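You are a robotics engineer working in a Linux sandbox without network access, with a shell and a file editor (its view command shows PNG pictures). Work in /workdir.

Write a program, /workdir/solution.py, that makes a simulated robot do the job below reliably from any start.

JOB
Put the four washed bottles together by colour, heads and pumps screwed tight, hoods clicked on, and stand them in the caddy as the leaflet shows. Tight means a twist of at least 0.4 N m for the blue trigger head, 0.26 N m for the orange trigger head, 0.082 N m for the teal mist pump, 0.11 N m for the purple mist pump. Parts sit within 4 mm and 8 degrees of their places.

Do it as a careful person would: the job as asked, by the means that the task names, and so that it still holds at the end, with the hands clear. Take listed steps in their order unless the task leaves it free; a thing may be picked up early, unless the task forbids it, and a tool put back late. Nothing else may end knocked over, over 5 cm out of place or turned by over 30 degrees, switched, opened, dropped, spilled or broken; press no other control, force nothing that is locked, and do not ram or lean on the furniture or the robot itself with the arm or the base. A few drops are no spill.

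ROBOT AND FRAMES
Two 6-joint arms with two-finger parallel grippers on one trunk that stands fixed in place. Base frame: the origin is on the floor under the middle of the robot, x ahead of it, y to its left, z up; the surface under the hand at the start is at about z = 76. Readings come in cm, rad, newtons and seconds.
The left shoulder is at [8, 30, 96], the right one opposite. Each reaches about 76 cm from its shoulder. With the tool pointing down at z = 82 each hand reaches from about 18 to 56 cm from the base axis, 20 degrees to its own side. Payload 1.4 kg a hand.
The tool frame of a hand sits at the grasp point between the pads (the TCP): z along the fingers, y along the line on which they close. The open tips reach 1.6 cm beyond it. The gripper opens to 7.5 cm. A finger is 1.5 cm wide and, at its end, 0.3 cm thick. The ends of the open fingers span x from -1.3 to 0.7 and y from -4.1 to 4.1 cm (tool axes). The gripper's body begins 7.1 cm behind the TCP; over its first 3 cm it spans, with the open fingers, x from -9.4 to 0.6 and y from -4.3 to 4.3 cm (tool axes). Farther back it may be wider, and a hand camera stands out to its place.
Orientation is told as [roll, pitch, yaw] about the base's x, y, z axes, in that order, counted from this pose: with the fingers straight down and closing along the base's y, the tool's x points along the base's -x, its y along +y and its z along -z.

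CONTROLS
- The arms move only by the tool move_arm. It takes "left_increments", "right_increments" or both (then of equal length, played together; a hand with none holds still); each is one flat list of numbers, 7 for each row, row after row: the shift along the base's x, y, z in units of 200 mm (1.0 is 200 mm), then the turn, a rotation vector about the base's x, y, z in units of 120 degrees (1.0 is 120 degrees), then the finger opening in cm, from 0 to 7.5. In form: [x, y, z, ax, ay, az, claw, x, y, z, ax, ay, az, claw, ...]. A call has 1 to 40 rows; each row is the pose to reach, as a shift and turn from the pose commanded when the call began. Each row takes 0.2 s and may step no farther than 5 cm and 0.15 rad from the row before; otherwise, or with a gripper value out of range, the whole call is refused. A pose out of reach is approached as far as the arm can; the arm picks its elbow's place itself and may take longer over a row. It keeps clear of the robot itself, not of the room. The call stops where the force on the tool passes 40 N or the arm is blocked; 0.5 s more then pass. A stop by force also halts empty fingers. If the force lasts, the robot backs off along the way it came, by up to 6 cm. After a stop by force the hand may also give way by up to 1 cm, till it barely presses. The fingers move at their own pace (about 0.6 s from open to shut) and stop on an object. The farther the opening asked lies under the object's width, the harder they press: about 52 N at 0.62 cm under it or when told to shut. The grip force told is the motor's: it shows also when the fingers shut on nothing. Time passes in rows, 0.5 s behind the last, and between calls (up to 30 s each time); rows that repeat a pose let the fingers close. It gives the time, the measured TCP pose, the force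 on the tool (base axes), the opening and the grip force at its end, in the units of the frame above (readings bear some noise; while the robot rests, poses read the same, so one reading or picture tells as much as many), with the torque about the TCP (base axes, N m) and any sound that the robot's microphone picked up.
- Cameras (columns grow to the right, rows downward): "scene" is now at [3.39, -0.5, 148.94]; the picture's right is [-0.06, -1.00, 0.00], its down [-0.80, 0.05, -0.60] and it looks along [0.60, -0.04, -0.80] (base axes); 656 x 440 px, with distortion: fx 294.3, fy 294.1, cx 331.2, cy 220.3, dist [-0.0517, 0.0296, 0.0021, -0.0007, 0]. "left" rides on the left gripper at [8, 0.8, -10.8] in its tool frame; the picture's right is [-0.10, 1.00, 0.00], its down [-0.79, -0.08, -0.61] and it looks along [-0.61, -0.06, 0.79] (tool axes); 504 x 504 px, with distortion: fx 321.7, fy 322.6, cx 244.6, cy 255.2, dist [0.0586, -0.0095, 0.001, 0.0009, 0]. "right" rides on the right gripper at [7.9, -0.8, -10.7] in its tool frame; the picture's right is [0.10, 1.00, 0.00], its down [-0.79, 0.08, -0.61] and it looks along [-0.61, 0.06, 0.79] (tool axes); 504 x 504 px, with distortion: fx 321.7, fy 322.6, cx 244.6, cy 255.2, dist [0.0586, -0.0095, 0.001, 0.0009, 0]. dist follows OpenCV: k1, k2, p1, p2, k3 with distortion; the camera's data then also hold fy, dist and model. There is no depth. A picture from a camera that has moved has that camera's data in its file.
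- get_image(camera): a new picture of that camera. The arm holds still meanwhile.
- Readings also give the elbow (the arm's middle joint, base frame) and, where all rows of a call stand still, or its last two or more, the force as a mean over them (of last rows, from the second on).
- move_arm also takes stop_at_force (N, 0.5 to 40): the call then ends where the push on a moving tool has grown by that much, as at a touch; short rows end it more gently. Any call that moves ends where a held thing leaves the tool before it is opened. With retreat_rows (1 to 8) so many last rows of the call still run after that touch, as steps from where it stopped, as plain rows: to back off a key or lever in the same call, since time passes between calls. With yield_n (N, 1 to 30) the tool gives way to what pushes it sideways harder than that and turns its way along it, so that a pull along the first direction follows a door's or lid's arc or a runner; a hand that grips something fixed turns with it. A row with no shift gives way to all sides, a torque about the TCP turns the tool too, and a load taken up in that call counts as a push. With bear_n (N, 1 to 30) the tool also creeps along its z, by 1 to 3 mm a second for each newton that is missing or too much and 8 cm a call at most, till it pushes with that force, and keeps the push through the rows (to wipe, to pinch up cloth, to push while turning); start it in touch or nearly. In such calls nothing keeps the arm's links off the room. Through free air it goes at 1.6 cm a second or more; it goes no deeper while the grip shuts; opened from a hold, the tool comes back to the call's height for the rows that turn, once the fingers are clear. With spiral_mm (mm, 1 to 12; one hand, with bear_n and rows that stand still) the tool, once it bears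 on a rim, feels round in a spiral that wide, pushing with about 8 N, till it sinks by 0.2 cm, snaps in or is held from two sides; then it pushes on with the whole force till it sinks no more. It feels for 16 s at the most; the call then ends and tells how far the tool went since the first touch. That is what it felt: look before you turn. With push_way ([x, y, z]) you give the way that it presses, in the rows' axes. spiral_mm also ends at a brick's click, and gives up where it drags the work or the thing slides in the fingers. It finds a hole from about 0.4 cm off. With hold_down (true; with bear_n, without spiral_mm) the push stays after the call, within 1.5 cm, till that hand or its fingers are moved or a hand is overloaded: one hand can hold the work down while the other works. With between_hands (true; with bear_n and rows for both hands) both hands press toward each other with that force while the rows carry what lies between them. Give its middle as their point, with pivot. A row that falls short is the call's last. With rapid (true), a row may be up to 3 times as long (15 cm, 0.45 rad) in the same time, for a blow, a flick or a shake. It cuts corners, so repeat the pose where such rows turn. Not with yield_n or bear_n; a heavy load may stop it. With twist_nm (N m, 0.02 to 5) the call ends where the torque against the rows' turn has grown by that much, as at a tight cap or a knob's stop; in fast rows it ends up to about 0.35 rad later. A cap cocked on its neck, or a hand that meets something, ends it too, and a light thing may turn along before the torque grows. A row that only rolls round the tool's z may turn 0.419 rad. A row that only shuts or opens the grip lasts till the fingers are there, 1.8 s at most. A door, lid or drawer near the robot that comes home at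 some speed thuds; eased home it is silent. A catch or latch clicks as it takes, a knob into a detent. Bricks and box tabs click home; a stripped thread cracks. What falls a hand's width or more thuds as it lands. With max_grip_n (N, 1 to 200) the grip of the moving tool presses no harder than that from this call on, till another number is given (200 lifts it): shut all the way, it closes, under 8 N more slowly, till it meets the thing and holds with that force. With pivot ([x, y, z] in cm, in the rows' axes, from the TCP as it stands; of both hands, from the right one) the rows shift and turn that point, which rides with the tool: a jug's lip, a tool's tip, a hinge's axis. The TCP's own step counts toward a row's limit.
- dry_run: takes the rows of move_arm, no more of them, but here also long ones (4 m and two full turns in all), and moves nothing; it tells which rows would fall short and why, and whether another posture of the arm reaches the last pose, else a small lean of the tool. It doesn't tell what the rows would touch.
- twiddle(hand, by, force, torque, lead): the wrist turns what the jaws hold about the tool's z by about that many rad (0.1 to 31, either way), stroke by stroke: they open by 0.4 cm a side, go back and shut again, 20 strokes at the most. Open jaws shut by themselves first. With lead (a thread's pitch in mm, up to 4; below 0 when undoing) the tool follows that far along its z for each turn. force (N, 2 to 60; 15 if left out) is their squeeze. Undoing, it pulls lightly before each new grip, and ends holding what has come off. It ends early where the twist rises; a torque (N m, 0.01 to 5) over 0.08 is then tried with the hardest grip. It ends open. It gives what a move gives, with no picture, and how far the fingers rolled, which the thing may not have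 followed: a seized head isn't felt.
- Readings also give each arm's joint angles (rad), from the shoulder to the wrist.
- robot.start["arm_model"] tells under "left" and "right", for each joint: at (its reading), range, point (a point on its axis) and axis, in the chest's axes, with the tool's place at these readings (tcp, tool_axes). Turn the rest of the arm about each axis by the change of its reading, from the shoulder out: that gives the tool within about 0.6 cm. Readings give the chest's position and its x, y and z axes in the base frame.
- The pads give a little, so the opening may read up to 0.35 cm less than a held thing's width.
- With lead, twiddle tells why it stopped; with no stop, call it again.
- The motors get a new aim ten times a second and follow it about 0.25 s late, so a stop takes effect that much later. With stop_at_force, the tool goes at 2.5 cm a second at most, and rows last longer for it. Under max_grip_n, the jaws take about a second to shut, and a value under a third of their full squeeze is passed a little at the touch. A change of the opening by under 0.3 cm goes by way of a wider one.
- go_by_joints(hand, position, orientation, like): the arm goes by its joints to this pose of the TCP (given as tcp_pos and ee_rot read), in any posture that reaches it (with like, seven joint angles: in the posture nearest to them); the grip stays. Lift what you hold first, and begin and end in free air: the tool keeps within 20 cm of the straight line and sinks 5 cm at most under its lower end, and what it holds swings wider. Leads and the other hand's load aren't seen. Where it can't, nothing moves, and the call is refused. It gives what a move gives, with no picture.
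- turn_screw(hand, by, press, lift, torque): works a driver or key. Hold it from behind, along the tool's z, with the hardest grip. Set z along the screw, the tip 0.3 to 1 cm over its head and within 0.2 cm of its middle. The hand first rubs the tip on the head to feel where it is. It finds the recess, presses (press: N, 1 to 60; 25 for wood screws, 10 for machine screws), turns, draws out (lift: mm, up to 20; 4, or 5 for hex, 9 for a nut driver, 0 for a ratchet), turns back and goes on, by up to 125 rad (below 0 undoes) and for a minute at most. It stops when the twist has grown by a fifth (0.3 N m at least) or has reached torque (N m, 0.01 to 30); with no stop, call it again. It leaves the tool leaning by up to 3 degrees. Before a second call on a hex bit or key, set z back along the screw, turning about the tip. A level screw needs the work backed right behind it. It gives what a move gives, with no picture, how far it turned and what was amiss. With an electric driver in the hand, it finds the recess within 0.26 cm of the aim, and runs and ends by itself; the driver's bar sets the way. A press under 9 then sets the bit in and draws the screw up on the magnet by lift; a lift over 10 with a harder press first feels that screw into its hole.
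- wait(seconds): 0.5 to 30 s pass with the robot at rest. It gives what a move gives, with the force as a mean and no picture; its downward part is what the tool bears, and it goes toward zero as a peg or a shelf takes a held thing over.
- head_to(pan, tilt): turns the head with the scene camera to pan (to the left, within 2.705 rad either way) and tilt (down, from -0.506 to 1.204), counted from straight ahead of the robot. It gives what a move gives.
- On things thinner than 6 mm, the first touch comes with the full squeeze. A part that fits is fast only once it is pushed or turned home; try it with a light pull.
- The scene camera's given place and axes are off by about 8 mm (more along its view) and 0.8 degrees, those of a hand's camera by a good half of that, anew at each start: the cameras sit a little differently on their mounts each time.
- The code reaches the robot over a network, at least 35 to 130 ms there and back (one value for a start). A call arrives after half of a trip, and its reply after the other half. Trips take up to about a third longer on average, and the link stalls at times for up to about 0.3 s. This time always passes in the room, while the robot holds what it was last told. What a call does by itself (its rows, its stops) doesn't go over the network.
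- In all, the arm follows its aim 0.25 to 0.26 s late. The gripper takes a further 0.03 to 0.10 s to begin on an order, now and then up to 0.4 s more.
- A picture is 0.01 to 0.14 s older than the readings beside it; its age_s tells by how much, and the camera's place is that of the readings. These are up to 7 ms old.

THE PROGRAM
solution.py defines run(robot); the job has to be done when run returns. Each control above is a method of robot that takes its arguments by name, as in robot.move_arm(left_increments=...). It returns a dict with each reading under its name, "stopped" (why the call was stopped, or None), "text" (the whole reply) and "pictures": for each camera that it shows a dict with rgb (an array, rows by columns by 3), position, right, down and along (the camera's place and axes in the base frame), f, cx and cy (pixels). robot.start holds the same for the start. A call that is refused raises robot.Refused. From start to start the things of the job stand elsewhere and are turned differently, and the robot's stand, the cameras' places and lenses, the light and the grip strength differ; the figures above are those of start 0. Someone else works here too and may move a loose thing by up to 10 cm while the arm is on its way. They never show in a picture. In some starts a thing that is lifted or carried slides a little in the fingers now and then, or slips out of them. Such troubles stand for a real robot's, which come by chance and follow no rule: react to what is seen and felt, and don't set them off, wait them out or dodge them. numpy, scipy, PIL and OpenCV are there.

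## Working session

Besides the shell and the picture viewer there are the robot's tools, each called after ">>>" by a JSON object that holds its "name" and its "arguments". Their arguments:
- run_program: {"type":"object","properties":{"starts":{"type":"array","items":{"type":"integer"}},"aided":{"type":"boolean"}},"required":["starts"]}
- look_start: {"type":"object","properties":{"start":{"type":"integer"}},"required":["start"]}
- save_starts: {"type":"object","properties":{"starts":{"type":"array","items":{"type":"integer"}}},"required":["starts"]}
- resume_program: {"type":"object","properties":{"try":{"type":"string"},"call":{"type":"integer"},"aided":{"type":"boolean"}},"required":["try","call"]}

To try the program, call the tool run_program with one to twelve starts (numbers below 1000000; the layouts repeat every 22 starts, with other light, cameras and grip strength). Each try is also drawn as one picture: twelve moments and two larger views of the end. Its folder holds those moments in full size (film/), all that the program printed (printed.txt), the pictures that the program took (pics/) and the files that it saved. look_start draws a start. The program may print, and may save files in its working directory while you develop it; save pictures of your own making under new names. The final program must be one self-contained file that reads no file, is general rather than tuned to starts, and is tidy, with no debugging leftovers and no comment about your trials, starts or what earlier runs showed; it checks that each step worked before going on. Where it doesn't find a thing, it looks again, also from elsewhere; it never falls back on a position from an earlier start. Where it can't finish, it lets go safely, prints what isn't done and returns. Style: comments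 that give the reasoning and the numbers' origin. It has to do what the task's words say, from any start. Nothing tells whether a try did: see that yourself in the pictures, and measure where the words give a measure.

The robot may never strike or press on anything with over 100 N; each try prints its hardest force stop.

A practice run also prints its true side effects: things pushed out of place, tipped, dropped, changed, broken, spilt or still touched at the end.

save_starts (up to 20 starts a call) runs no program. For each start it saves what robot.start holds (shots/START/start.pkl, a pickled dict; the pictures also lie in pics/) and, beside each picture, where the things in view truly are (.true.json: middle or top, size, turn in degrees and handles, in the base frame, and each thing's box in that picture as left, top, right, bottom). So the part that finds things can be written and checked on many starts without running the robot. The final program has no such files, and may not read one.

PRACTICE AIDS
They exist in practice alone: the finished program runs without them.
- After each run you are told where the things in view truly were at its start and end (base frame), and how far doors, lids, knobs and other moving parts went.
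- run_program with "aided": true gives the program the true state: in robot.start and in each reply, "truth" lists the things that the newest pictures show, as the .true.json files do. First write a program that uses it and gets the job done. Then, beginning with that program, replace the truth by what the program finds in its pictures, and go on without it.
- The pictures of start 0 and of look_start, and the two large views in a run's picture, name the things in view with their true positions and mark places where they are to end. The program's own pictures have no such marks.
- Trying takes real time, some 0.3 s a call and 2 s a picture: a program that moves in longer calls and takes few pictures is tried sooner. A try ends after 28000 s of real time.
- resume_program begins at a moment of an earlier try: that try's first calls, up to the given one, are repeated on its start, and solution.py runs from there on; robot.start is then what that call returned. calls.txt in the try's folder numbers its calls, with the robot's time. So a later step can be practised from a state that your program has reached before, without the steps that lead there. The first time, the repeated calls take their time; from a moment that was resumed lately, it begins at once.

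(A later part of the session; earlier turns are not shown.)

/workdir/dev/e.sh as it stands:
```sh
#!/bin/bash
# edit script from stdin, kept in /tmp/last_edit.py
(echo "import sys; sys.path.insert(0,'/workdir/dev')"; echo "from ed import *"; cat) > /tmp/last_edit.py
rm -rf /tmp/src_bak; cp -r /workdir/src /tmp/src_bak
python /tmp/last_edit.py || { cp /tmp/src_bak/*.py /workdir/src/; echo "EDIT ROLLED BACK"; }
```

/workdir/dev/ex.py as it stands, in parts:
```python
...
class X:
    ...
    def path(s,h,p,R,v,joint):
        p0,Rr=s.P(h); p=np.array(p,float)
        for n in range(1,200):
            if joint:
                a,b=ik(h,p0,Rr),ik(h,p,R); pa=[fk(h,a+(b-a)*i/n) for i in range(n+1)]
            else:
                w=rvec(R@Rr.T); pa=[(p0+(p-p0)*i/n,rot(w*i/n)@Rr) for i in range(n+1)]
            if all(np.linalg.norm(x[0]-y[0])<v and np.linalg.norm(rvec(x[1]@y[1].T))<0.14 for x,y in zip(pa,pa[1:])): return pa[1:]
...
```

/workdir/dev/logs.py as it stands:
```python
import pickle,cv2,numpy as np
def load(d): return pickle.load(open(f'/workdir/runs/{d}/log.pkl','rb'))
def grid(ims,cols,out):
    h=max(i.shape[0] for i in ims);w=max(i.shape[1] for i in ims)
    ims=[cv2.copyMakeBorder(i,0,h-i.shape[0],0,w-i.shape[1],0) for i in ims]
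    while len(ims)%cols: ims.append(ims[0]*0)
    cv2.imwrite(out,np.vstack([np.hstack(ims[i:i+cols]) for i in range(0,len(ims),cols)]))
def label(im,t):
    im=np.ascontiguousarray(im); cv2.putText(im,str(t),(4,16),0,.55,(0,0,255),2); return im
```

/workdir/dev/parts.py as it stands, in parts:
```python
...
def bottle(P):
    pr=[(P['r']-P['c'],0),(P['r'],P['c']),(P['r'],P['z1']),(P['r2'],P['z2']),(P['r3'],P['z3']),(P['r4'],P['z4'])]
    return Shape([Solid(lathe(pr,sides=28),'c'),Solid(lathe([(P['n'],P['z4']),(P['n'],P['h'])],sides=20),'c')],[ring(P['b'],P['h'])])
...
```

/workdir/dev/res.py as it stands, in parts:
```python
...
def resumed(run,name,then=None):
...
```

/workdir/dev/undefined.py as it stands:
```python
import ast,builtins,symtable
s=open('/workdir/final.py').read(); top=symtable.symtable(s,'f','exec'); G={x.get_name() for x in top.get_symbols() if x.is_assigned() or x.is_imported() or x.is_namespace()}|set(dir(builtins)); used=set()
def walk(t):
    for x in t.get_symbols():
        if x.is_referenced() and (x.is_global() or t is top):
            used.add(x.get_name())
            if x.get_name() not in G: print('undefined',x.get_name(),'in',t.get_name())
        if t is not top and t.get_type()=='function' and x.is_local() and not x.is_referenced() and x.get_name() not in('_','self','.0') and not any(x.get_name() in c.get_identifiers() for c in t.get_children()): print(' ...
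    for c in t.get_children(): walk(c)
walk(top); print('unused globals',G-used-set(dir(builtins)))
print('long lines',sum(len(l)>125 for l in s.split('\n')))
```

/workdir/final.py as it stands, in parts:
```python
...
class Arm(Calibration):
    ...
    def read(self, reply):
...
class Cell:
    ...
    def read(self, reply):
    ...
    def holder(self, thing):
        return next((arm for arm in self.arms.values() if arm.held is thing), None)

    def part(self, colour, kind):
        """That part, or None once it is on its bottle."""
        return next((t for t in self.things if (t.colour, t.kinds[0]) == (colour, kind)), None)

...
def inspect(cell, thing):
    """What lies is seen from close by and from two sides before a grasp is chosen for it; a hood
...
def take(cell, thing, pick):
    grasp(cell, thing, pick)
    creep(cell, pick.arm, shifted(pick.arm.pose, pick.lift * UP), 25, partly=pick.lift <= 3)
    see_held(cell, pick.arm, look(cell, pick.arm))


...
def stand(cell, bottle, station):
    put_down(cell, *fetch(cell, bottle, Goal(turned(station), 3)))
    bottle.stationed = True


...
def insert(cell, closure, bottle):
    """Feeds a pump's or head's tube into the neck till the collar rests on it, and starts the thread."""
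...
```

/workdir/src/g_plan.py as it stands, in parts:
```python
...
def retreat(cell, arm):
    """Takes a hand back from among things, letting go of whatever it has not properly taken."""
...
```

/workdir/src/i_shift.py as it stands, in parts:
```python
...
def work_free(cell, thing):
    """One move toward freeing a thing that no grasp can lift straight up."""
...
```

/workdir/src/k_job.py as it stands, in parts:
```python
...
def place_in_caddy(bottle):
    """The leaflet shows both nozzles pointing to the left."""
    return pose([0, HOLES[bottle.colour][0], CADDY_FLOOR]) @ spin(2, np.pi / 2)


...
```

```bash
cd /workdir; bash dev/e.sh <<'E'
sub('k_job', '''    """The job allows 4 mm and 8 degrees. A hole leaves its bottle only 1 mm of play, so one that
    looks down in it is in its place; the nozzle's turn is seen to about 2 degrees."""
    T = inv(place_in_caddy(bottle)) @ bottle.pose
    return norm(T[:3, 3]) < 0.6 and T[2, 2] > np.cos(5 * DEG) and (bottle.round or T[0, 0] > np.cos(5 * DEG))
''', '''    """The job allows 4 mm and 8 degrees. A hole leaves its bottle only 1 mm of play, so one that is
    down in it is in its place, also if the caddy has slid a little. The nozzle's turn is seen to
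    about 2 degrees."""
    T = inv(place_in_caddy(bottle)) @ bottle.pose
    down = norm(T[:2, 3]) < 1.5 and abs(T[2, 3]) < 0.6
    return down and T[2, 2] > np.cos(5 * DEG) and (bottle.round or T[0, 0] > np.cos(5 * DEG))
''')
E
cat dev/res.py; grep -n "def in_caddy" -A4 src/*.py; ls runs/035_start127/cp_s2* runs/035_start127/cp_s3*; python - <<'E'
import sys; sys.path.insert(0,'/workdir/dev')
from lib import *
for n in ('s23','s27','s30'):
    print(n,pickle.load(open(f'/workdir/runs/035_start127/cp_{n}.pkl','rb'))[0])
E
grep -n "STEP" runs/035_start127/log.txt | cat -n | tail -14
```

```text
# resume helper
from drv import *
def resumed(run,name,then=None):
    def go(robot):
        cell,extra=restore(robot,run,name)
        for t in cell.things:
            for k in ('stationed','clicked','inspected','pushes','jams','turned','searches'): vars(t).setdefault(k,False)
        for a in cell.arms.values():
            for k,v in (('snagged',False),('parked',False),('pick',None),('refuge',None)): vars(a).setdefault(k,v)
        (then or lib.work)(cell)
        print([s[0] for s in (next_step(cell,c) for c in CLOSURE) if s])
    return main(go)
src/c_models.py:89:def in_caddy(T):
src/c_models.py-90-    return CADDY.gap(HOME, T[None, :3, 3] + 0.5 * UP)[0] < 0
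src/c_models.py-91-
src/c_models.py-92-
src/c_models.py-93-# ---------------------------------------------------------------------------------------------
runs/035_start127/cp_s2.pkl
runs/035_start127/cp_s20.pkl
runs/035_start127/cp_s21.pkl
runs/035_start127/cp_s22.pkl
runs/035_start127/cp_s23.pkl
runs/035_start127/cp_s24.pkl
runs/035_start127/cp_s25.pkl
runs/035_start127/cp_s26.pkl
runs/035_start127/cp_s27.pkl
runs/035_start127/cp_s28.pkl
runs/035_start127/cp_s29.pkl
runs/035_start127/cp_s3.pkl
runs/035_start127/cp_s30.pkl
runs/035_start127/cp_s31.pkl
runs/035_start127/cp_s32.pkl
runs/035_start127/cp_s33.pkl
runs/035_start127/cp_s34.pkl
runs/035_start127/cp_s35.pkl
s23 723
s27 795
s30 899
    22	1053:   STEP screw the blue head on
    23	1256:   STEP screw the orange head on
    24	1298:   STEP screw the orange head on
    25	1331:   STEP screw the orange head on
    26	1337:   STEP screw the blue head on
    27	1407:   STEP screw the blue head on
    28	1442:   STEP tighten the blue head
    29	1506:   STEP stand the blue bottle in the caddy
    30	1586:   STEP screw the orange head on
    31	1593:   STEP screw the orange head on
    32	1599:   STEP screw the orange head on
    33	1605:   STEP screw the orange head on
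    34	1611:   STEP screw the orange head on
    35	1617:   STEP screw the orange head on
```

```bash
cd /workdir; sed -i "s/'turned','searches')/'turned','searches','losses','stuck')/; s/(('snagged',False),/(('shy',0.0),('snagged',False),/" dev/res.py; cat > solution.py <<'E'
import sys
sys.path.insert(0,'/workdir/dev')
from res import *
def then(cell):
    h=cell.part('orange','head')
    for a in cell.arms.values(): retreat(cell,a)
    inspect(cell,h)
    work_free(cell,h)
    print('held',cell.holder(h),h.pose)
run=resumed('035_start127','s23',then)
E
```

```text
(no output)
```

>>> {"name": "resume_program", "arguments": {"try": "035_start127", "call": 723}}

```text
start 127: the program ran to its end; ended at 1625 s after 22 calls; force stops 0; side effects: sb orange head is still touched; picture: runs/036_start127/film.png
truly, at the start (base frame, cm): blue sprayer body middle [34.5, -1.9, 82.4], turned -142.0 degrees; teal mister body middle [31.2, 14.7, 81.0], turned 157.0 degrees; purple mister body middle [57.1, 19.7, 81.0], turned -114.0 degrees; orange sprayer body middle [50.6, 31.9, 82.4], turned -162.0 degrees; blue trigger head middle [48.0, -27.9, 79.0], turned -80.0 degrees; orange trigger head middle [50.4, -37.0, 84.7], turned 0.0 degrees; teal mist pump middle [40.5, -25.0, 82.6], turned -90.0 degrees; purple mist pump middle [40.5, -32.0, 82.6], turned -90.0 degrees; teal spray hood middle [29.7, -20.2, 77.8], turned 59.0 degrees; purple spray hood middle [30.8, -33.3, 77.8], turned 169.0 degrees; brown work mat middle [42.5, -5.0, 81.3], turned -90.0 degrees; bottle caddy middle [44.5, -5.0, 78.4], turned -90.0 degrees; blue gym shorts middle [45.7, 67.9, 79.5], its own corners (two of the hem, then the upper outer ends) [[46.9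, 72.2, 76.1], [35.3, 71.5, 76.1], [34.1, 60.6, 76.5], [48.7, 58.1, 76.2]], the middle of its top edge [38.3, 65.3, 76.2], 18% lying open; bottle leaflet middle [68.5, -20.0, 89.3], turned -90.0 degrees; sponge middle [65.0, 48.0, 77.6]
truly, at the end (base frame, cm): blue sprayer body middle [30.9, 28.7, 82.4], turned 143.0 degrees; teal mister body middle [44.3, -2.4, 81.8], turned -44.0 degrees; purple mister body middle [44.1, -7.9, 81.8], turned 168.0 degrees; orange sprayer body middle [50.6, 31.7, 82.4], turned -163.0 degrees; blue trigger head middle [39.2, 19.8, 79.0], turned -136.0 degrees; orange trigger head middle [52.4, -32.5, 94.2], turned -41.0 degrees; teal mist pump middle [44.3, -2.4, 83.3], turned -142.0 degrees; purple mist pump middle [44.1, -7.9, 83.3], turned -162.0 degrees; teal spray hood middle [44.3, -2.4, 87.7], turned 23.0 degrees; purple spray hood middle [44.1, -7.9, 87.7], turned -152.0 degrees; bottle leaflet middle [68.5, -20.0, 89.3], turned -90.0 degrees; brown work mat middle [42.2, -5.1, 81.3], turned -90.0 degrees; bottle caddy middle [44.2, -5.2, 78.4], turned -90.0 degrees; right bench drawer middle [44.8, -44.0, 63.3], slid to 0.0 (shut 0.0, open 31.0); grey tray middle [66.0, -60.0, 77.1], turned -178.0 degrees; blue gym shorts middle [45.7, 67.9, 79.5], its own corners (two of the hem, then the upper outer ends) [[46.9, 72.2, 76.1], [35.3, 71.5, 76.1], [34.1, 60.6, 76.5], [48.7, 58.1, 76.2]], the middle of its top edge [38.3, 65.3, 76.2], 18% lying open
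truly, parts that move: left bench drawer slides from 0 (shut) to 310 (open) mm: 0 at the start, 0 to 0 on the way, 0 at the end; right bench drawer slides from 0 (shut) to 310 (open) mm: 0 at the start, 0 to 0 on the way, 0 at the end; kitchen scale tare button slides from 0 (shut) to 2 (open) mm: -0 at the start, -0 to -0 on the way, -0 at the end
held <lib.Arm object at 0x7f6422b40a50> [[ -0.75  -0.62   0.25   9.34]
 [  0.65  -0.61   0.45 -26.86]
 [ -0.12   0.5    0.86  95.96]
 [  0.     0.     0.     1.  ]]
['screw the blue head on', 'screw the orange head on']
```

```bash
cd /workdir; cat dev/build.py; python dev/build.py && python dev/undefined.py | tail -30; awk 'length>130 {print FILENAME": "FNR": "length}' final.py; grep -n -i "DEV\|note(\|debug\|layout\|earlier run\|trial\|\bstart [0-9]\|open(\|pickle\|truth\|print(" final.py | cut -c1-170; sed -n 1,50p final.py
```

```text
# builds /workdir/final.py (self-contained) from src
import glob,re,ast
s=''.join(open(f).read() for f in sorted(glob.glob('/workdir/src/*.py')))
lines=s.split('\n'); drop=set()
for node in ast.walk(ast.parse(s)):
    if isinstance(node,ast.Expr) and isinstance(node.value,ast.Call) and getattr(node.value.func,'attr','')=='note':
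        drop|=set(range(node.lineno-1,node.end_lineno))
out='\n'.join(l for i,l in enumerate(lines) if i not in drop and not l.endswith('# DEV'))
out=re.sub(r'\n\n\n(    def )',r'\n\n\1',out)
compile(out,'final','exec'); open('/workdir/final.py','w').write(out); print(len(out.split('\n')),'lines')
3308 lines
unused local sides lathe
unused local half_width slab
unused local zs plate
unused local grow entry
unused local spacing skin
unused local side finger
unused local T fingers
unused local opening fingers
unused local z model
unused local hidden model
unused local shapes __init__
unused local parts trace
unused local without loose
unused local stops follow
unused local base find_kit
unused local side probes
unused local elbow limb_clearance
unused local handles __init__
unused local opening room
unused local width room
unused local name genexpr
unused local grow in_the_way
unused local count first_guesses
unused local colour find_missing
unused local planned draw_out
unused local k __init__
unused local start way_out
unused local what work
unused globals {'finger', 'run'}
long lines 12
final.py: 1542: 131
final.py: 1744: 131
119:    """Covariance of a step from its standard deviations in cm and degrees."""
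627:        """Summed edge support for each of many trial steps."""
753:        trials = np.array([self.tool(q, self.state + 1e-4 * e) for e in np.eye(24)])
754:        return step_between(T, trials, pivot).T / 1e-4
1843:        trials = guesses + steps
1844:        trials[..., 3] = np.clip(trials[..., 3], (tilt - 2 * loose) * DEG, (tilt + 2 * loose) * DEG)
1845:        scores = weigh(evidences, thing, laid(shape, trials.reshape(-1, 6)))[0].reshape(len(steps), -1)
1846:        guesses, scores = trials[scores.argmax(0), np.arange(len(guesses))], scores.max(0)
2059:    trials = [(0, *slip) for slip in SLIPS] + [(way * far, 0.6, 14, 3, 0.8) for far in (30, 55, 80) for way in (1, -1)]
2061:    for swung, slide, swivel, tries, least in trials if in_view(cell, arm.held, view) else ():
2576:        self.thing, span, skin = copy.copy(thing), range(-self.HALF, self.HALF + 1), footprint(thing)
2585:        # Random grasps at random poses, most of them near by. Neighbours pool their trials.
2590:        hits, trials = (ndimage.gaussian_filter(np.bincount(i, w, len(T)).reshape(self.toll.shape), 0.8, mode='wrap').ravel()
2592:        ease, far = free * ramp(hits / (trials + 0.5), 0.01, 0.06), np.full(len(T), 99.0)
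2611:def footprint(thing):
2673:        shape, skin = self.thing.shape, footprint(self.thing)
3086:        print(f'the thread of the {bottle} stops too early')
3281:            print(f'{reason}; trying again')
3305:        print(reason)
3307:    print('Not done: ' + ', '.join(undone) if undone else 'All four bottles stand finished in the caddy.')
import copy
import heapq
import itertools
import re
from functools import cached_property, lru_cache, reduce

import cv2
import numpy as np
from scipy import ndimage
from scipy.spatial import ConvexHull
from scipy.spatial.transform import Rotation

cv2.setNumThreads(1)
RNG = np.random.default_rng(0)
DEG = np.pi / 180
UP = np.array([0.0, 0.0, 1.0])
norm = np.linalg.norm


class Failed(Exception):
    """A step did not work; the caller looks again and tries anew."""


class Blocked(Failed):
    """An arm did not get to where it was sent."""


# The planners draw random samples. One that comes up empty or singular has failed like any step.
SETBACKS = (Failed, IndexError, ValueError)


# ---------------------------------------------------------------------------------------------
# Poses are 4 x 4 matrices in cm. Most helpers also take stacks of them.
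# ---------------------------------------------------------------------------------------------

def unit(v):
    v = np.asarray(v, float)
    return v / np.maximum(norm(v, axis=-1, keepdims=True), 1e-9)


def rot(vector):
    vector = np.asarray(vector, float)
    return Rotation.from_rotvec(vector.reshape(-1, 3)).as_matrix().reshape(vector.shape + (3,))


def rotvec(R):
    return Rotation.from_matrix(R.reshape(-1, 3, 3)).as_rotvec().reshape(R.shape[:-1])


def pose(p=(0, 0, 0), R=np.eye(3)):
```

```bash
cd /workdir; bash dev/e.sh <<'E'
sub('a_geom', "import copy\n", '''"""Puts four spray bottles together and stands them in their caddy.

Furniture, parts and fingers are small models made of convex solids. Fitting their outlines to
pictures gives the things' poses, and also where the soft arms truly are. Grasps, places and
ways are planned with the same models. For each colour: the pump or head goes into its bottle,
one stroke on the mat starts the thread, both hands tighten it in the air, a mister gets its
hood, and the bottle goes into its hole. Every step is checked by eye, ear or feel, and what
has slipped or been moved is looked for anew.
"""

import copy
''')
sub('k_job', '''                retreat(cell, arm) if in_a_row else None
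''', '''                if in_a_row:
                    retreat(cell, arm)
''')
sub('k_job', '''                step and step(cell, *things)
''', '''                if step:
                    print(what)
                    step(cell, *things)
''')
E
python dev/build.py; sed -n '1551p;1753p' final.py; grep -n "Blocked" final.py | cut -c1-120; grep -n "finger(" final.py | head -3; python - <<'E'
import ast
t=ast.parse(open('/workdir/final.py').read())
for n in ast.walk(t):
    if isinstance(n,ast.Expr) and isinstance(n.value,(ast.BoolOp,ast.IfExp)): print(n.lineno,ast.unparse(n)[:120])
E
grep -n "#" final.py | grep -i "run\b\|seen to\|measured\|found\|earlier\|was \|were " | cut -c1-170
```

```text
3321 lines
    # Under a rack there is room, but no way in from above.
            values = np.dstack([own * self.trust - 0.7 * against, 0.5 * self.white * (1 - coloured) - 0.3 * own])
34:class Blocked(Failed):
1252:                    raise Blocked(f'the {arm.hand} arm stopped on its way: {stopped}')
1257:    raise Blocked(f'no clear way for the {arm.hand} arm')
1679:        except Blocked:
341:def finger(side):
354:FINGERS = {side: finger(side) for side in (1, -1)}
2411 take(cell, part, pick) if stays and best == 0 else stand(cell, bottle, poses[best])
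335:# The robot's own shape, in the tool frame, as measured in pictures and by touch.
369:# middle. Mat, racks, leaflet and tray keep their places round the caddy. Sizes are measured
441:# Handles run along a part's axis; only a nozzle runs along the z of this frame.
1937:            # What is found is left out of the evidence, which may clear the way for another part of its colour.
1966:# Keeping track of things that have been found
2525:        # A place that was tried grows dearer, so that the tree also spreads out of dead ends.
```

```bash
cd /workdir; bash dev/e.sh <<'E'
sub('h_hands', '''            take(cell, part, pick) if stays and best == 0 else stand(cell, bottle, poses[best])
''', '''            if stays and best == 0:
                take(cell, part, pick)
            else:
                stand(cell, bottle, poses[best])
''')
E
python dev/build.py; cp final.py solution.py; cp final.py final_037.py; python -c "import solution; print(solution.run)"; sort -k2 -n /tmp/mem.log | tail -1; (cd dev; timeout 100 python w2.py 4 2>&1 | tail -5)
```

```text
3324 lines
<function run at 0x7ff42937be20>
18:02:25 2876 1108 301 293 282 280 279 273 269 256 253 236 217 25 
   teal hood  right hood m7.9 op+2.2 z1.0 | tilt19 az171 p[-19.4 -12.4  78. ] lw0.63 -> tilt69 az86 p[-7.6 25.5 86.9] lw0.66 1.3s
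   blue head  right shroud m6.5 op+2.2 z4.3 | tilt66 az1 p[  5.8 -20.   91. ] lw0.86 -> tilt67 az92 p[-13.3  30.6  91.8] lw0.55 1.6s
   orange head STOP right tube m13.6 op+0.9 z-2.7 | tilt46 az11 p[ 21.7 -45.5  79.4] lw0.17 -> tilt46 az39 p[-12.1 -28.4  79.4] lw0.30 2.5s
   orange head  right collar m6.8 op+0.9 z-0.3 | tilt23 az128 p[-11.6 -30.8  79. ] lw0.48 -> tilt83 az77 p[-13.9  31.7  87.2] lw0.68 2.5s
   orange bottle STOP left shroud m22.6 op+2.2 z14.7 | tilt15 az-0 p[-14.   32.   91.3] lw0.79 -> tilt15 az60 p[-14.   27.2  91.3] lw0.57 6.2s
```

```bash
cd /workdir; wc -l solution.py; cmp solution.py final.py && echo same; python -c "import solution; print('ok')"
```

```text
3323 solution.py
same
ok
```

>>> {"name": "run_program", "arguments": {"starts": [137,138,139,140,141,142,143,144,145,146,147,149], "aided": false}}

```text
start 137: the program ran to its end; ended at 2739 s after 1242 calls; force stops 0; side effects: none; picture: runs/037_start137/film.png
truly, at the start (base frame, cm): blue sprayer body middle [35.9, 3.1, 82.4], turned -50.0 degrees; teal mister body middle [45.6, 15.4, 81.0], turned -90.0 degrees; purple mister body middle [47.6, 38.3, 80.4], turned 108.0 degrees; orange sprayer body middle [73.7, 16.8, 78.5], turned 79.0 degrees; blue trigger head middle [53.2, -28.9, 79.0], turned -144.0 degrees; orange trigger head middle [55.4, -37.0, 84.7], turned 0.0 degrees; teal mist pump middle [45.5, -25.0, 82.6], turned -90.0 degrees; purple mist pump middle [45.5, -32.0, 82.6], turned -90.0 degrees; teal spray hood middle [41.1, -17.1, 77.8], turned -73.0 degrees; purple spray hood middle [37.2, -32.6, 77.8], turned 26.0 degrees; blue gym shorts middle [50.7, 67.9, 79.5], its own corners (two of the hem, then the upper outer ends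) [[51.9, 72.2, 76.1], [40.3, 71.5, 76.1], [39.1, 60.6, 76.5], [53.7, 58.1, 76.2]], the middle of its top edge [43.3, 65.3, 76.2], 18% lying open
truly, at the end (base frame, cm): blue sprayer body middle [49.5, 5.2, 83.2], turned -26.0 degrees; teal mister body middle [49.6, -2.3, 81.8], turned -128.0 degrees; purple mister body middle [49.4, -7.8, 81.8], turned 122.0 degrees; orange sprayer body middle [46.6, -70.5, 78.5], turned -48.0 degrees; blue trigger head middle [49.5, 5.8, 85.8], turned -91.0 degrees; orange trigger head middle [48.0, -67.6, 78.0], turned -36.0 degrees; teal mist pump middle [49.6, -2.3, 83.3], turned 36.0 degrees; purple mist pump middle [49.4, -7.8, 83.3], turned -51.0 degrees; teal spray hood middle [49.6, -2.3, 87.7], turned -15.0 degrees; purple spray hood middle [49.4, -7.8, 87.7], turned -87.0 degrees; blue gym shorts middle [50.7, 67.9, 79.5], its own corners (two of the hem, then the upper outer ends) [[51.9, 72.2, 76.1], [40.3, 71.5, 76.1], [39.1, 60.6, 76.5], [53.7, 58.1, 76.2]], the middle of its top edge [43.3, 65.3, 76.2], 18% lying open
truly, parts that move: right bench drawer slides from 0 (shut) to 310 (open) mm: 0 at the start, 0 to 0 on the way, 0 at the end; left bench drawer slides from 0 (shut) to 310 (open) mm: 0 at the start, 0 to 0 on the way, 0 at the end; kitchen scale tare button slides from 0 (shut) to 2 (open) mm: -0 at the start, -0 to -0 on the way, -0 at the end
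screw the teal pump on
tighten the teal pump
put the teal hood on
stand the teal bottle in the caddy
screw the purple pump on
screw the purple pump on
screw the purple pump on
screw the purple pump on
screw the purple pump on
screw the purple pump on
tighten the purple pump
put the purple hood on
stand the purple bottle in the caddy
screw the orange head on
the orange body slipped in the fingers; trying again
screw the orange head on
the left arm cannot go straight there; trying again
screw the orange head on
the orange body lies otherwise than it seemed; trying again
screw the blue head on
neither a grasp nor a push frees the blue head; trying again
screw the blue head on
neither a grasp nor a push frees the blue head; trying again
screw the blue head on
neither a grasp nor a push frees the blue head; trying again
screw the orange head on
the orange head is not where it was; trying again
screw the orange head on
the orange head is not where it was; trying again
screw the orange head on
the right hand met something: stopped in row 3 (right hand): the arm was blocked (forearm on something outside); the commanded pose is now the measured one; trying again
screw the blue head on
neither a grasp nor a push frees the blue head; trying again
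screw the blue head on
neither a grasp nor a push frees the blue head; trying again
screw the blue head on
neither a grasp nor a push frees the blue head; trying again
screw the orange head on
screw the orange head on
screw the orange head on
screw the orange head on
screw the orange head on
screw the orange head on
the orange head is not where it was; trying again
screw the orange head on
the orange head is lost; trying again
screw the blue head on
screw the blue head on
tighten the blue head
stand the blue bottle in the caddy
find the orange head
the orange head is nowhere to be seen; trying again
Not done: find the orange head

start 138: the program ran to its end; ended at 2863 s after 1216 calls; force stops 0; side effects: none; picture: runs/037_start138/film.png
truly, at the start (base frame, cm): blue sprayer body middle [58.9, 12.7, 82.4], turned -79.0 degrees; teal mister body middle [33.6, 2.7, 81.0], turned 139.0 degrees; purple mister body middle [45.5, 16.3, 81.0], turned 38.0 degrees; orange sprayer body middle [45.5, 26.3, 82.4], turned -165.0 degrees; blue trigger head middle [52.7, -32.9, 79.0], turned -80.0 degrees; orange trigger head middle [52.4, -42.8, 79.0], turned 173.0 degrees; teal mist pump middle [45.5, -30.0, 82.6], turned -90.0 degrees; purple mist pump middle [45.5, -37.0, 82.6], turned -90.0 degrees; teal spray hood middle [39.6, -30.0, 77.8], turned 87.0 degrees; purple spray hood middle [30.4, -34.8, 77.2], turned -90.0 degrees; brown work mat middle [47.5, -10.0, 81.3], turned -90.0 degrees; bottle caddy middle [49.5, -10.0, 78.4], turned -90.0 degrees; blue gym shorts middle [50.7, 62.9, 79.5], its own corners (two of the hem, then the upper outer ends) [[51.9, 67.2, 76.1], [40.3, 66.5, 76.1], [39.1, 55.6, 76.5], [53.7, 53.1, 76.2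]], the middle of its top edge [43.3, 60.3, 76.2], 18% lying open; bottle leaflet middle [73.5, -25.0, 89.3], turned -90.0 degrees
truly, at the end (base frame, cm): blue sprayer body middle [45.5, 30.5, 78.8], turned 77.0 degrees; teal mister body middle [49.9, -7.1, 81.8], turned 102.0 degrees; purple mister body middle [49.7, -12.8, 81.8], turned 20.0 degrees; orange sprayer body middle [49.7, -20.1, 83.2], turned -31.0 degrees; blue trigger head middle [48.6, 30.2, 78.3], turned -106.0 degrees; orange trigger head middle [49.7, -19.5, 85.8], turned -90.0 degrees; teal mist pump middle [49.9, -7.1, 83.3], turned -158.0 degrees; purple mist pump middle [49.7, -12.8, 83.3], turned -79.0 degrees; teal spray hood middle [49.9, -7.1, 87.7], turned -24.0 degrees; purple spray hood middle [49.7, -12.8, 87.7], turned -33.0 degrees; blue gym shorts middle [50.7, 62.9, 79.5], its own corners (two of the hem, then the upper outer ends) [[51.9, 67.2, 76.1], [40.3, 66.5, 76.1], [39.1, 55.6, 76.5], [53.7, 53.1, 76.2]], the middle of its top edge [43.3, 60.3, 76.2], 18% lying open
truly, parts that move: left bench drawer slides from 0 (shut) to 310 (open) mm: 0 at the start, 0 to 0 on the way, 0 at the end; right bench drawer slides from 0 (shut) to 310 (open) mm: 0 at the start, 0 to 0 on the way, 0 at the end; kitchen scale tare button slides from 0 (shut) to 2 (open) mm: -0 at the start, -0 to -0 on the way, -0 at the end
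screw the teal pump on
tighten the teal pump
put the teal hood on
the teal hood lies otherwise than it seemed; trying again
put the teal hood on
click the teal hood on
stand the teal bottle in the caddy
screw the purple pump on
screw the purple pump on
screw the purple pump on
screw the purple pump on
tighten the purple pump
put the purple hood on
stand the purple bottle in the caddy
screw the blue head on
screw the blue head on
screw the blue head on
the blue body is not where it was; trying again
screw the blue head on
neither a grasp nor a push frees the blue body; trying again
the blue head is not where it was; trying again
screw the orange head on
the orange head lies otherwise than it seemed; trying again
screw the orange head on
screw the orange head on
the blue head is not where it was; trying again
screw the orange head on
screw the orange head on
screw the orange head on
screw the orange head on
screw the orange head on
screw the orange head on
screw the orange head on
tighten the orange head
stand the orange bottle in the caddy
screw the blue head on
the blue head is not where it was; trying again
screw the blue head on
the blue head is lost; trying again
screw the blue head on
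the blue head is not where it was; trying again
find the blue head
the blue head is nowhere to be seen; trying again
find the blue head
the blue head is nowhere to be seen; trying again
Not done: find the blue head

start 139: the program ran to its end; ended at 2003 s after 1029 calls; force stops 0; side effects: none; picture: runs/037_start139/film.png
truly, at the start (base frame, cm): blue sprayer body middle [35.1, 9.4, 82.4], turned 174.0 degrees; teal mister body middle [39.0, -23.0, 81.0], turned -4.0 degrees; purple mister body middle [59.6, 3.6, 81.0], turned 32.0 degrees; orange sprayer body middle [37.6, -2.5, 82.4], turned 85.0 degrees; blue trigger head middle [52.7, -31.5, 79.0], turned 7.0 degrees; orange trigger head middle [52.5, -46.2, 78.9], turned -20.0 degrees; teal mist pump middle [45.5, -30.0, 82.6], turned -90.0 degrees; purple mist pump middle [45.5, -37.0, 82.6], turned -90.0 degrees; teal spray hood middle [33.7, -29.0, 77.8], turned 101.0 degrees; purple spray hood middle [34.2, -38.0, 77.8], turned 87.0 degrees; brown work mat middle [47.5, -10.0, 81.3], turned -90.0 degrees; bottle caddy middle [49.5, -10.0, 78.4], turned -90.0 degrees; blue gym shorts middle [50.7, 62.9, 79.5], its own corners (two of the hem, then the upper outer ends) [[51.9, 67.2, 76.1], [40.3, 66.5, 76.1], [39.1, 55.6, 76.5], [53.7, 53.1, 76.2]], the middle of its top edge [43.3, 60.3, 76.2], 18% lying open; right bench drawer middle [49.8, -49.0, 63.3], slid to 0.0 (shut 0.0, open 31.0); bottle leaflet middle [73.5, -25.0, 89.3], turned -90.0 degrees
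truly, at the end (base frame, cm): blue sprayer body middle [49.7, 0.3, 83.2], turned -136.0 degrees; teal mister body middle [49.6, -7.3, 81.8], turned -119.0 degrees; purple mister body middle [49.5, -12.9, 81.8], turned -71.0 degrees; orange sprayer body middle [49.4, -20.2, 83.2], turned 34.0 degrees; blue trigger head middle [49.7, 0.9, 85.8], turned -90.0 degrees; orange trigger head middle [49.4, -19.6, 85.8], turned -90.0 degrees; teal mist pump middle [49.6, -7.3, 83.3], turned 114.0 degrees; purple mist pump middle [49.5, -12.9, 83.3], turned 143.0 degrees; teal spray hood middle [49.6, -7.3, 87.7], turned 11.0 degrees; purple spray hood middle [49.5, -12.9, 87.7], turned -43.0 degrees; blue gym shorts middle [50.7, 62.9, 79.5], its own corners (two of the hem, then the upper outer ends) [[51.9, 67.2, 76.1], [40.3, 66.5, 76.1], [39.1, 55.6, 76.5], [53.7, 53.1, 76.2]], the middle of its top edge [43.3, 60.3, 76.2], 18% lying open
truly, parts that move: right bench drawer slides from 0 (shut) to 310 (open) mm: 0 at the start, 0 to 0 on the way, 0 at the end; left bench drawer slides from 0 (shut) to 310 (open) mm: 0 at the start, 0 to 0 on the way, 0 at the end; kitchen scale tare button slides from 0 (shut) to 2 (open) mm: -0 at the start, -0 to -0 on the way, -0 at the end; soap pump slides from 0 (shut) to 13 (open) mm: -0 at the start, -0 to -0 on the way, -0 at the end
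screw the teal pump on
tighten the teal pump
put the teal hood on
stand the teal bottle in the caddy
screw the purple pump on
screw the purple pump on
screw the purple pump on
screw the purple pump on
screw the purple pump on
screw the purple pump on
screw the purple pump on
screw the purple pump on
screw the purple pump on
screw the purple pump on
screw the purple pump on
tighten the purple pump
put the purple hood on
stand the purple bottle in the caddy
screw the blue head on
the blue head slipped in the fingers; trying again
screw the blue head on
the orange head is not where it was; trying again
screw the blue head on
screw the blue head on
tighten the blue head
stand the blue bottle in the caddy
screw the orange head on
screw the orange head on
tighten the orange head
stand the orange bottle in the caddy
All four bottles stand finished in the caddy.

start 140: the program ran to its end; ended at 831 s after 412 calls; force stops 0; side effects: sb purple pump is still touched; picture: runs/037_start140/film.png
truly, at the start (base frame, cm): blue sprayer body middle [66.3, 25.8, 82.4], turned -81.0 degrees; teal mister body middle [64.8, 5.1, 81.0], turned 147.0 degrees; purple mister body middle [43.6, 7.1, 81.0], turned -132.0 degrees; orange sprayer body middle [49.8, 32.7, 82.4], turned 106.0 degrees; blue trigger head middle [57.0, -28.9, 79.0], turned -97.0 degrees; orange trigger head middle [50.6, -46.7, 77.8], turned -150.0 degrees; teal mist pump middle [50.4, -25.0, 82.7], turned -90.0 degrees; purple mist pump middle [50.5, -32.1, 82.6], turned -90.0 degrees; teal spray hood middle [39.5, -20.4, 77.8], turned -27.0 degrees; purple spray hood middle [38.2, -33.8, 77.8], turned -114.0 degrees; brown work mat middle [52.5, -5.0, 81.3], turned -90.0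 degrees; bottle caddy middle [54.5, -5.0, 78.4], turned -90.0 degrees; blue gym shorts middle [55.7, 67.9, 79.5], its own corners (two of the hem, then the upper outer ends) [[56.9, 72.2, 76.1], [45.3, 71.5, 76.1], [44.1, 60.6, 76.5], [58.7, 58.1, 76.2]], the middle of its top edge [48.3, 65.3, 76.2], 18% lying open
truly, at the end (base frame, cm): blue sprayer body middle [66.3, 25.8, 82.4], turned -81.0 degrees; teal mister body middle [54.5, -2.3, 81.8], turned -2.0 degrees; purple mister body middle [43.6, -14.7, 81.0], turned -160.0 degrees; orange sprayer body middle [49.8, 32.7, 82.4], turned 106.0 degrees; blue trigger head middle [50.5, -40.5, 79.0], turned 119.0 degrees; orange trigger head middle [50.6, -46.7, 77.8], turned -150.0 degrees; teal mist pump middle [54.5, -2.3, 83.3], turned 125.0 degrees; purple mist pump middle [43.6, -14.7, 82.9], turned -60.0 degrees; teal spray hood middle [54.5, -2.3, 87.7], turned -33.0 degrees; purple spray hood middle [38.2, -33.8, 77.8], turned -114.0 degrees; brown work mat middle [52.5, -5.0, 81.3], turned -90.0 degrees; bottle caddy middle [54.5, -5.0, 78.4], turned -90.0 degrees; bottle leaflet middle [78.5, -20.0, 89.3], turned -90.0 degrees; right bench drawer middle [54.8, -44.0, 63.3], slid to 0.0 (shut 0.0, open 31.0); left bench drawer middle [54.8, 18.0, 63.3], slid to 0.0 (shut 0.0, open 31.0)
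truly, parts that move: left bench drawer slides from 0 (shut) to 310 (open) mm: 0 at the start, 0 to 0 on the way, 0 at the end; right bench drawer slides from 0 (shut) to 310 (open) mm: 0 at the start, 0 to 0 on the way, 0 at the end
purple pump on
the left arm stopped on its way: out of reach; trying again
the left arm stopped on its way: out of reach; trying again
the left arm stopped on its way: out of reach; trying again
the left arm stopped on its way: out of reach; trying again
the left arm stopped on its way: out of reach; trying again
the left arm stopped on its way: out of reach; trying again
the left arm stopped on its way: out of reach; trying again
the left arm stopped on its way: out of reach; trying again
the left arm stopped on its way: out of reach; trying again
the left arm stopped on its way: out of reach; trying again
the left arm stopped on its way: out of reach; trying again
the left arm stopped on its way: out of reach; trying again
the left arm stopped on its way: out of reach; trying again
the left arm stopped on its way: out of reach; trying again
the left arm stopped on its way: out of reach; trying again
the left arm stopped on its way: out of reach; trying again
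the left arm stopped on its way: out of reach; trying again
the left arm stopped on its way: out of reach; trying again
the left arm stopped on its way: out of reach; trying again
the left arm stopped on its way: out of reach; trying again
the left arm stopped on its way: out of reach; trying again
the left arm stopped on its way: out of reach; trying again
the left arm stopped on its way: out of reach; trying again
the left arm stopped on its way: out of reach; trying again
the left arm stopped on its way: out of reach; trying again
the left arm stopped on its way: out of reach; trying again
the left arm stopped on its way: out of reach; trying again
the left arm stopped on its way: out of reach; trying again
the left arm stopped on its way: out of reach; trying again
the left arm stopped on its way: out of reach; trying again
the left arm stopped on its way: out of reach; trying again
the left arm stopped on its way: out of reach; trying again
the left arm stopped on its way: out of reach; trying again
the left arm stopped on its way: out of reach; trying again
the left arm stopped on its way: out of reach; trying again
the left arm stopped on its way: out of reach; trying again
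the left arm stopped on its way: out of reach; trying again
the left arm stopped on its way: out of reach; trying again
the left arm stopped on its way: out of reach; trying again
the left arm stopped on its way: out of reach; trying again
Not done: screw the purple pump on, screw the blue head on, screw the orange head on

start 141: the program ran to its end; ended at 1392 s after 828 calls; force stops 0; side effects: none; picture: runs/037_start141/film.png
truly, at the start (base frame, cm): blue sprayer body middle [68.0, 2.2, 78.8], turned -83.0 degrees; teal mister body middle [32.1, 0.0, 81.0], turned -176.0 degrees; purple mister body middle [30.2, 13.1, 81.0], turned 84.0 degrees; orange sprayer body middle [44.3, 11.0, 82.4], turned 115.0 degrees; blue trigger head middle [50.4, -35.0, 84.7], turned 0.0 degrees; orange trigger head middle [46.0, -53.6, 78.4], turned 49.0 degrees; teal mist pump middle [40.5, -35.0, 82.6], turned -90.0 degrees; purple mist pump middle [40.7, -42.1, 82.6], turned -90.0 degrees; teal spray hood middle [29.5, -36.9, 77.8], turned 116.0 degrees; purple spray hood middle [25.2, -41.0, 77.1], turned 85.0 degrees; sponge middle [65.0, 38.0, 77.6]; blue gym shorts middle [45.7, 57.9, 79.5], its own corners (two of the hem, then the upper outer ends) [[46.9, 62.2, 76.1], [35.2, 61.5, 76.1], [34.0, 50.6, 76.5], [48.6, 48.1, 76.2]], the middle of its top edge [38.3, 55.3, 76.2], 18% lying open; left bench drawer middle [44.8, 8.0, 63.3], slid to 0.0 (shut 0.0, open 31.0); right bench drawer middle [44.8, -54.0, 63.3], slid to 0.0 (shut 0.0, open 31.0)
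truly, at the end (base frame, cm): blue sprayer body middle [44.5, -5.0, 83.2], turned -107.0 degrees; teal mister body middle [44.5, -12.2, 81.8], turned -6.0 degrees; purple mister body middle [44.5, -17.8, 81.8], turned 43.0 degrees; orange sprayer body middle [44.5, -25.2, 83.2], turned 38.0 degrees; blue trigger head middle [44.5, -4.3, 85.8], turned -90.0 degrees; orange trigger head middle [44.5, -24.6, 85.8], turned -91.0 degrees; teal mist pump middle [44.5, -12.2, 83.3], turned 47.0 degrees; purple mist pump middle [44.5, -17.8, 83.3], turned 45.0 degrees; teal spray hood middle [44.5, -12.2, 87.7], turned -155.0 degrees; purple spray hood middle [44.5, -17.8, 87.7], turned 31.0 degrees; blue gym shorts middle [45.7, 57.9, 79.5], its own corners (two of the hem, then the upper outer ends) [[46.9, 62.2, 76.1], [35.2, 61.5, 76.1], [34.0, 50.6, 76.5], [48.6, 48.1, 76.2]], the middle of its top edge [38.3, 55.3, 76.2], 18% lying open
truly, parts that move: left bench drawer slides from 0 (shut) to 310 (open) mm: 0 at the start, 0 to 0 on the way, 0 at the end; right bench drawer slides from 0 (shut) to 310 (open) mm: 0 at the start, 0 to 0 on the way, 0 at the end; kitchen scale tare button slides from 0 (shut) to 2 (open) mm: -0 at the start, -0 to -0 on the way, -0 at the end
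screw the teal pump on
tighten the teal pump
put the teal hood on
stand the teal bottle in the caddy
screw the purple pump on
tighten the purple pump
put the purple hood on
the purple hood lies otherwise than it seemed; trying again
put the purple hood on
click the purple hood on
stand the purple bottle in the caddy
screw the blue head on
the blue body is not where it was; trying again
screw the blue head on
screw the blue head on
tighten the blue head
stand the blue bottle in the caddy
screw the orange head on
screw the orange head on
tighten the orange head
stand the orange bottle in the caddy
All four bottles stand finished in the caddy.

start 142: the program ran to its end; ended at 1477 s after 822 calls; force stops 0; side effects: none; picture: runs/037_start142/film.png
truly, at the start (base frame, cm): blue sprayer body middle [58.8, 19.0, 82.4], turned 72.0 degrees; teal mister body middle [39.7, 23.2, 81.0], turned 11.0 degrees; purple mister body middle [38.8, 32.0, 81.0], turned -86.0 degrees; orange sprayer body middle [40.4, 8.7, 82.4], turned 103.0 degrees; blue trigger head middle [58.7, -22.9, 78.9], turned 166.0 degrees; orange trigger head middle [59.0, -39.0, 78.1], turned 24.0 degrees; teal mist pump middle [45.5, -25.0, 82.6], turned -90.0 degrees; purple mist pump middle [45.5, -32.0, 82.6], turned -90.0 degrees; teal spray hood middle [39.2, -21.4, 77.8], turned 115.0 degrees; purple spray hood middle [34.1, -29.2, 77.8], turned 167.0 degrees; blue gym shorts middle [50.7, 67.9, 79.5], its own corners (two of the hem, then the upper outer ends) [[51.9, 72.2, 76.1], [40.3, 71.5, 76.1], [39.1, 60.6, 76.5], [53.7, 58.1, 76.2]], the middle of its top edge [43.3, 65.3, 76.2], 18% lying open; right bench drawer middle [49.8, -44.0, 63.3], slid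 to 0.0 (shut 0.0, open 31.0)
truly, at the end (base frame, cm): blue sprayer body middle [49.6, 5.2, 83.2], turned 162.0 degrees; teal mister body middle [49.5, -2.4, 81.8], turned 45.0 degrees; purple mister body middle [49.6, -7.7, 81.8], turned 147.0 degrees; orange sprayer body middle [49.6, -15.3, 83.2], turned 70.0 degrees; blue trigger head middle [49.6, 5.8, 85.8], turned -90.0 degrees; orange trigger head middle [49.6, -14.7, 85.8], turned -90.0 degrees; teal mist pump middle [49.5, -2.4, 83.3], turned 97.0 degrees; purple mist pump middle [49.6, -7.7, 83.3], turned 178.0 degrees; teal spray hood middle [49.5, -2.4, 87.7], turned -21.0 degrees; purple spray hood middle [49.6, -7.7, 87.7], turned -4.0 degrees; blue gym shorts middle [50.7, 67.9, 79.5], its own corners (two of the hem, then the upper outer ends) [[51.9, 72.2, 76.1], [40.3, 71.5, 76.1], [39.1, 60.6, 76.5], [53.7, 58.1, 76.2]], the middle of its top edge [43.3, 65.3, 76.2], 18% lying open
truly, parts that move: right bench drawer slides from 0 (shut) to 310 (open) mm: 0 at the start, 0 to 0 on the way, 0 at the end; left bench drawer slides from 0 (shut) to 310 (open) mm: 0 at the start, 0 to 0 on the way, 0 at the end; kitchen scale tare button slides from 0 (shut) to 2 (open) mm: -0 at the start, -0 to -0 on the way, -0 at the end
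screw the teal pump on
tighten the teal pump
put the teal hood on
click the teal hood on
stand the teal bottle in the caddy
screw the purple pump on
tighten the purple pump
put the purple hood on
stand the purple bottle in the caddy
screw the blue head on
screw the blue head on
tighten the blue head
stand the blue bottle in the caddy
screw the orange head on
the orange head is not where it was; trying again
screw the orange head on
screw the orange head on
tighten the orange head
stand the orange bottle in the caddy
All four bottles stand finished in the caddy.

start 143: the program ran to its end; ended at 1546 s after 911 calls; force stops 0; side effects: none; picture: runs/037_start143/film.png
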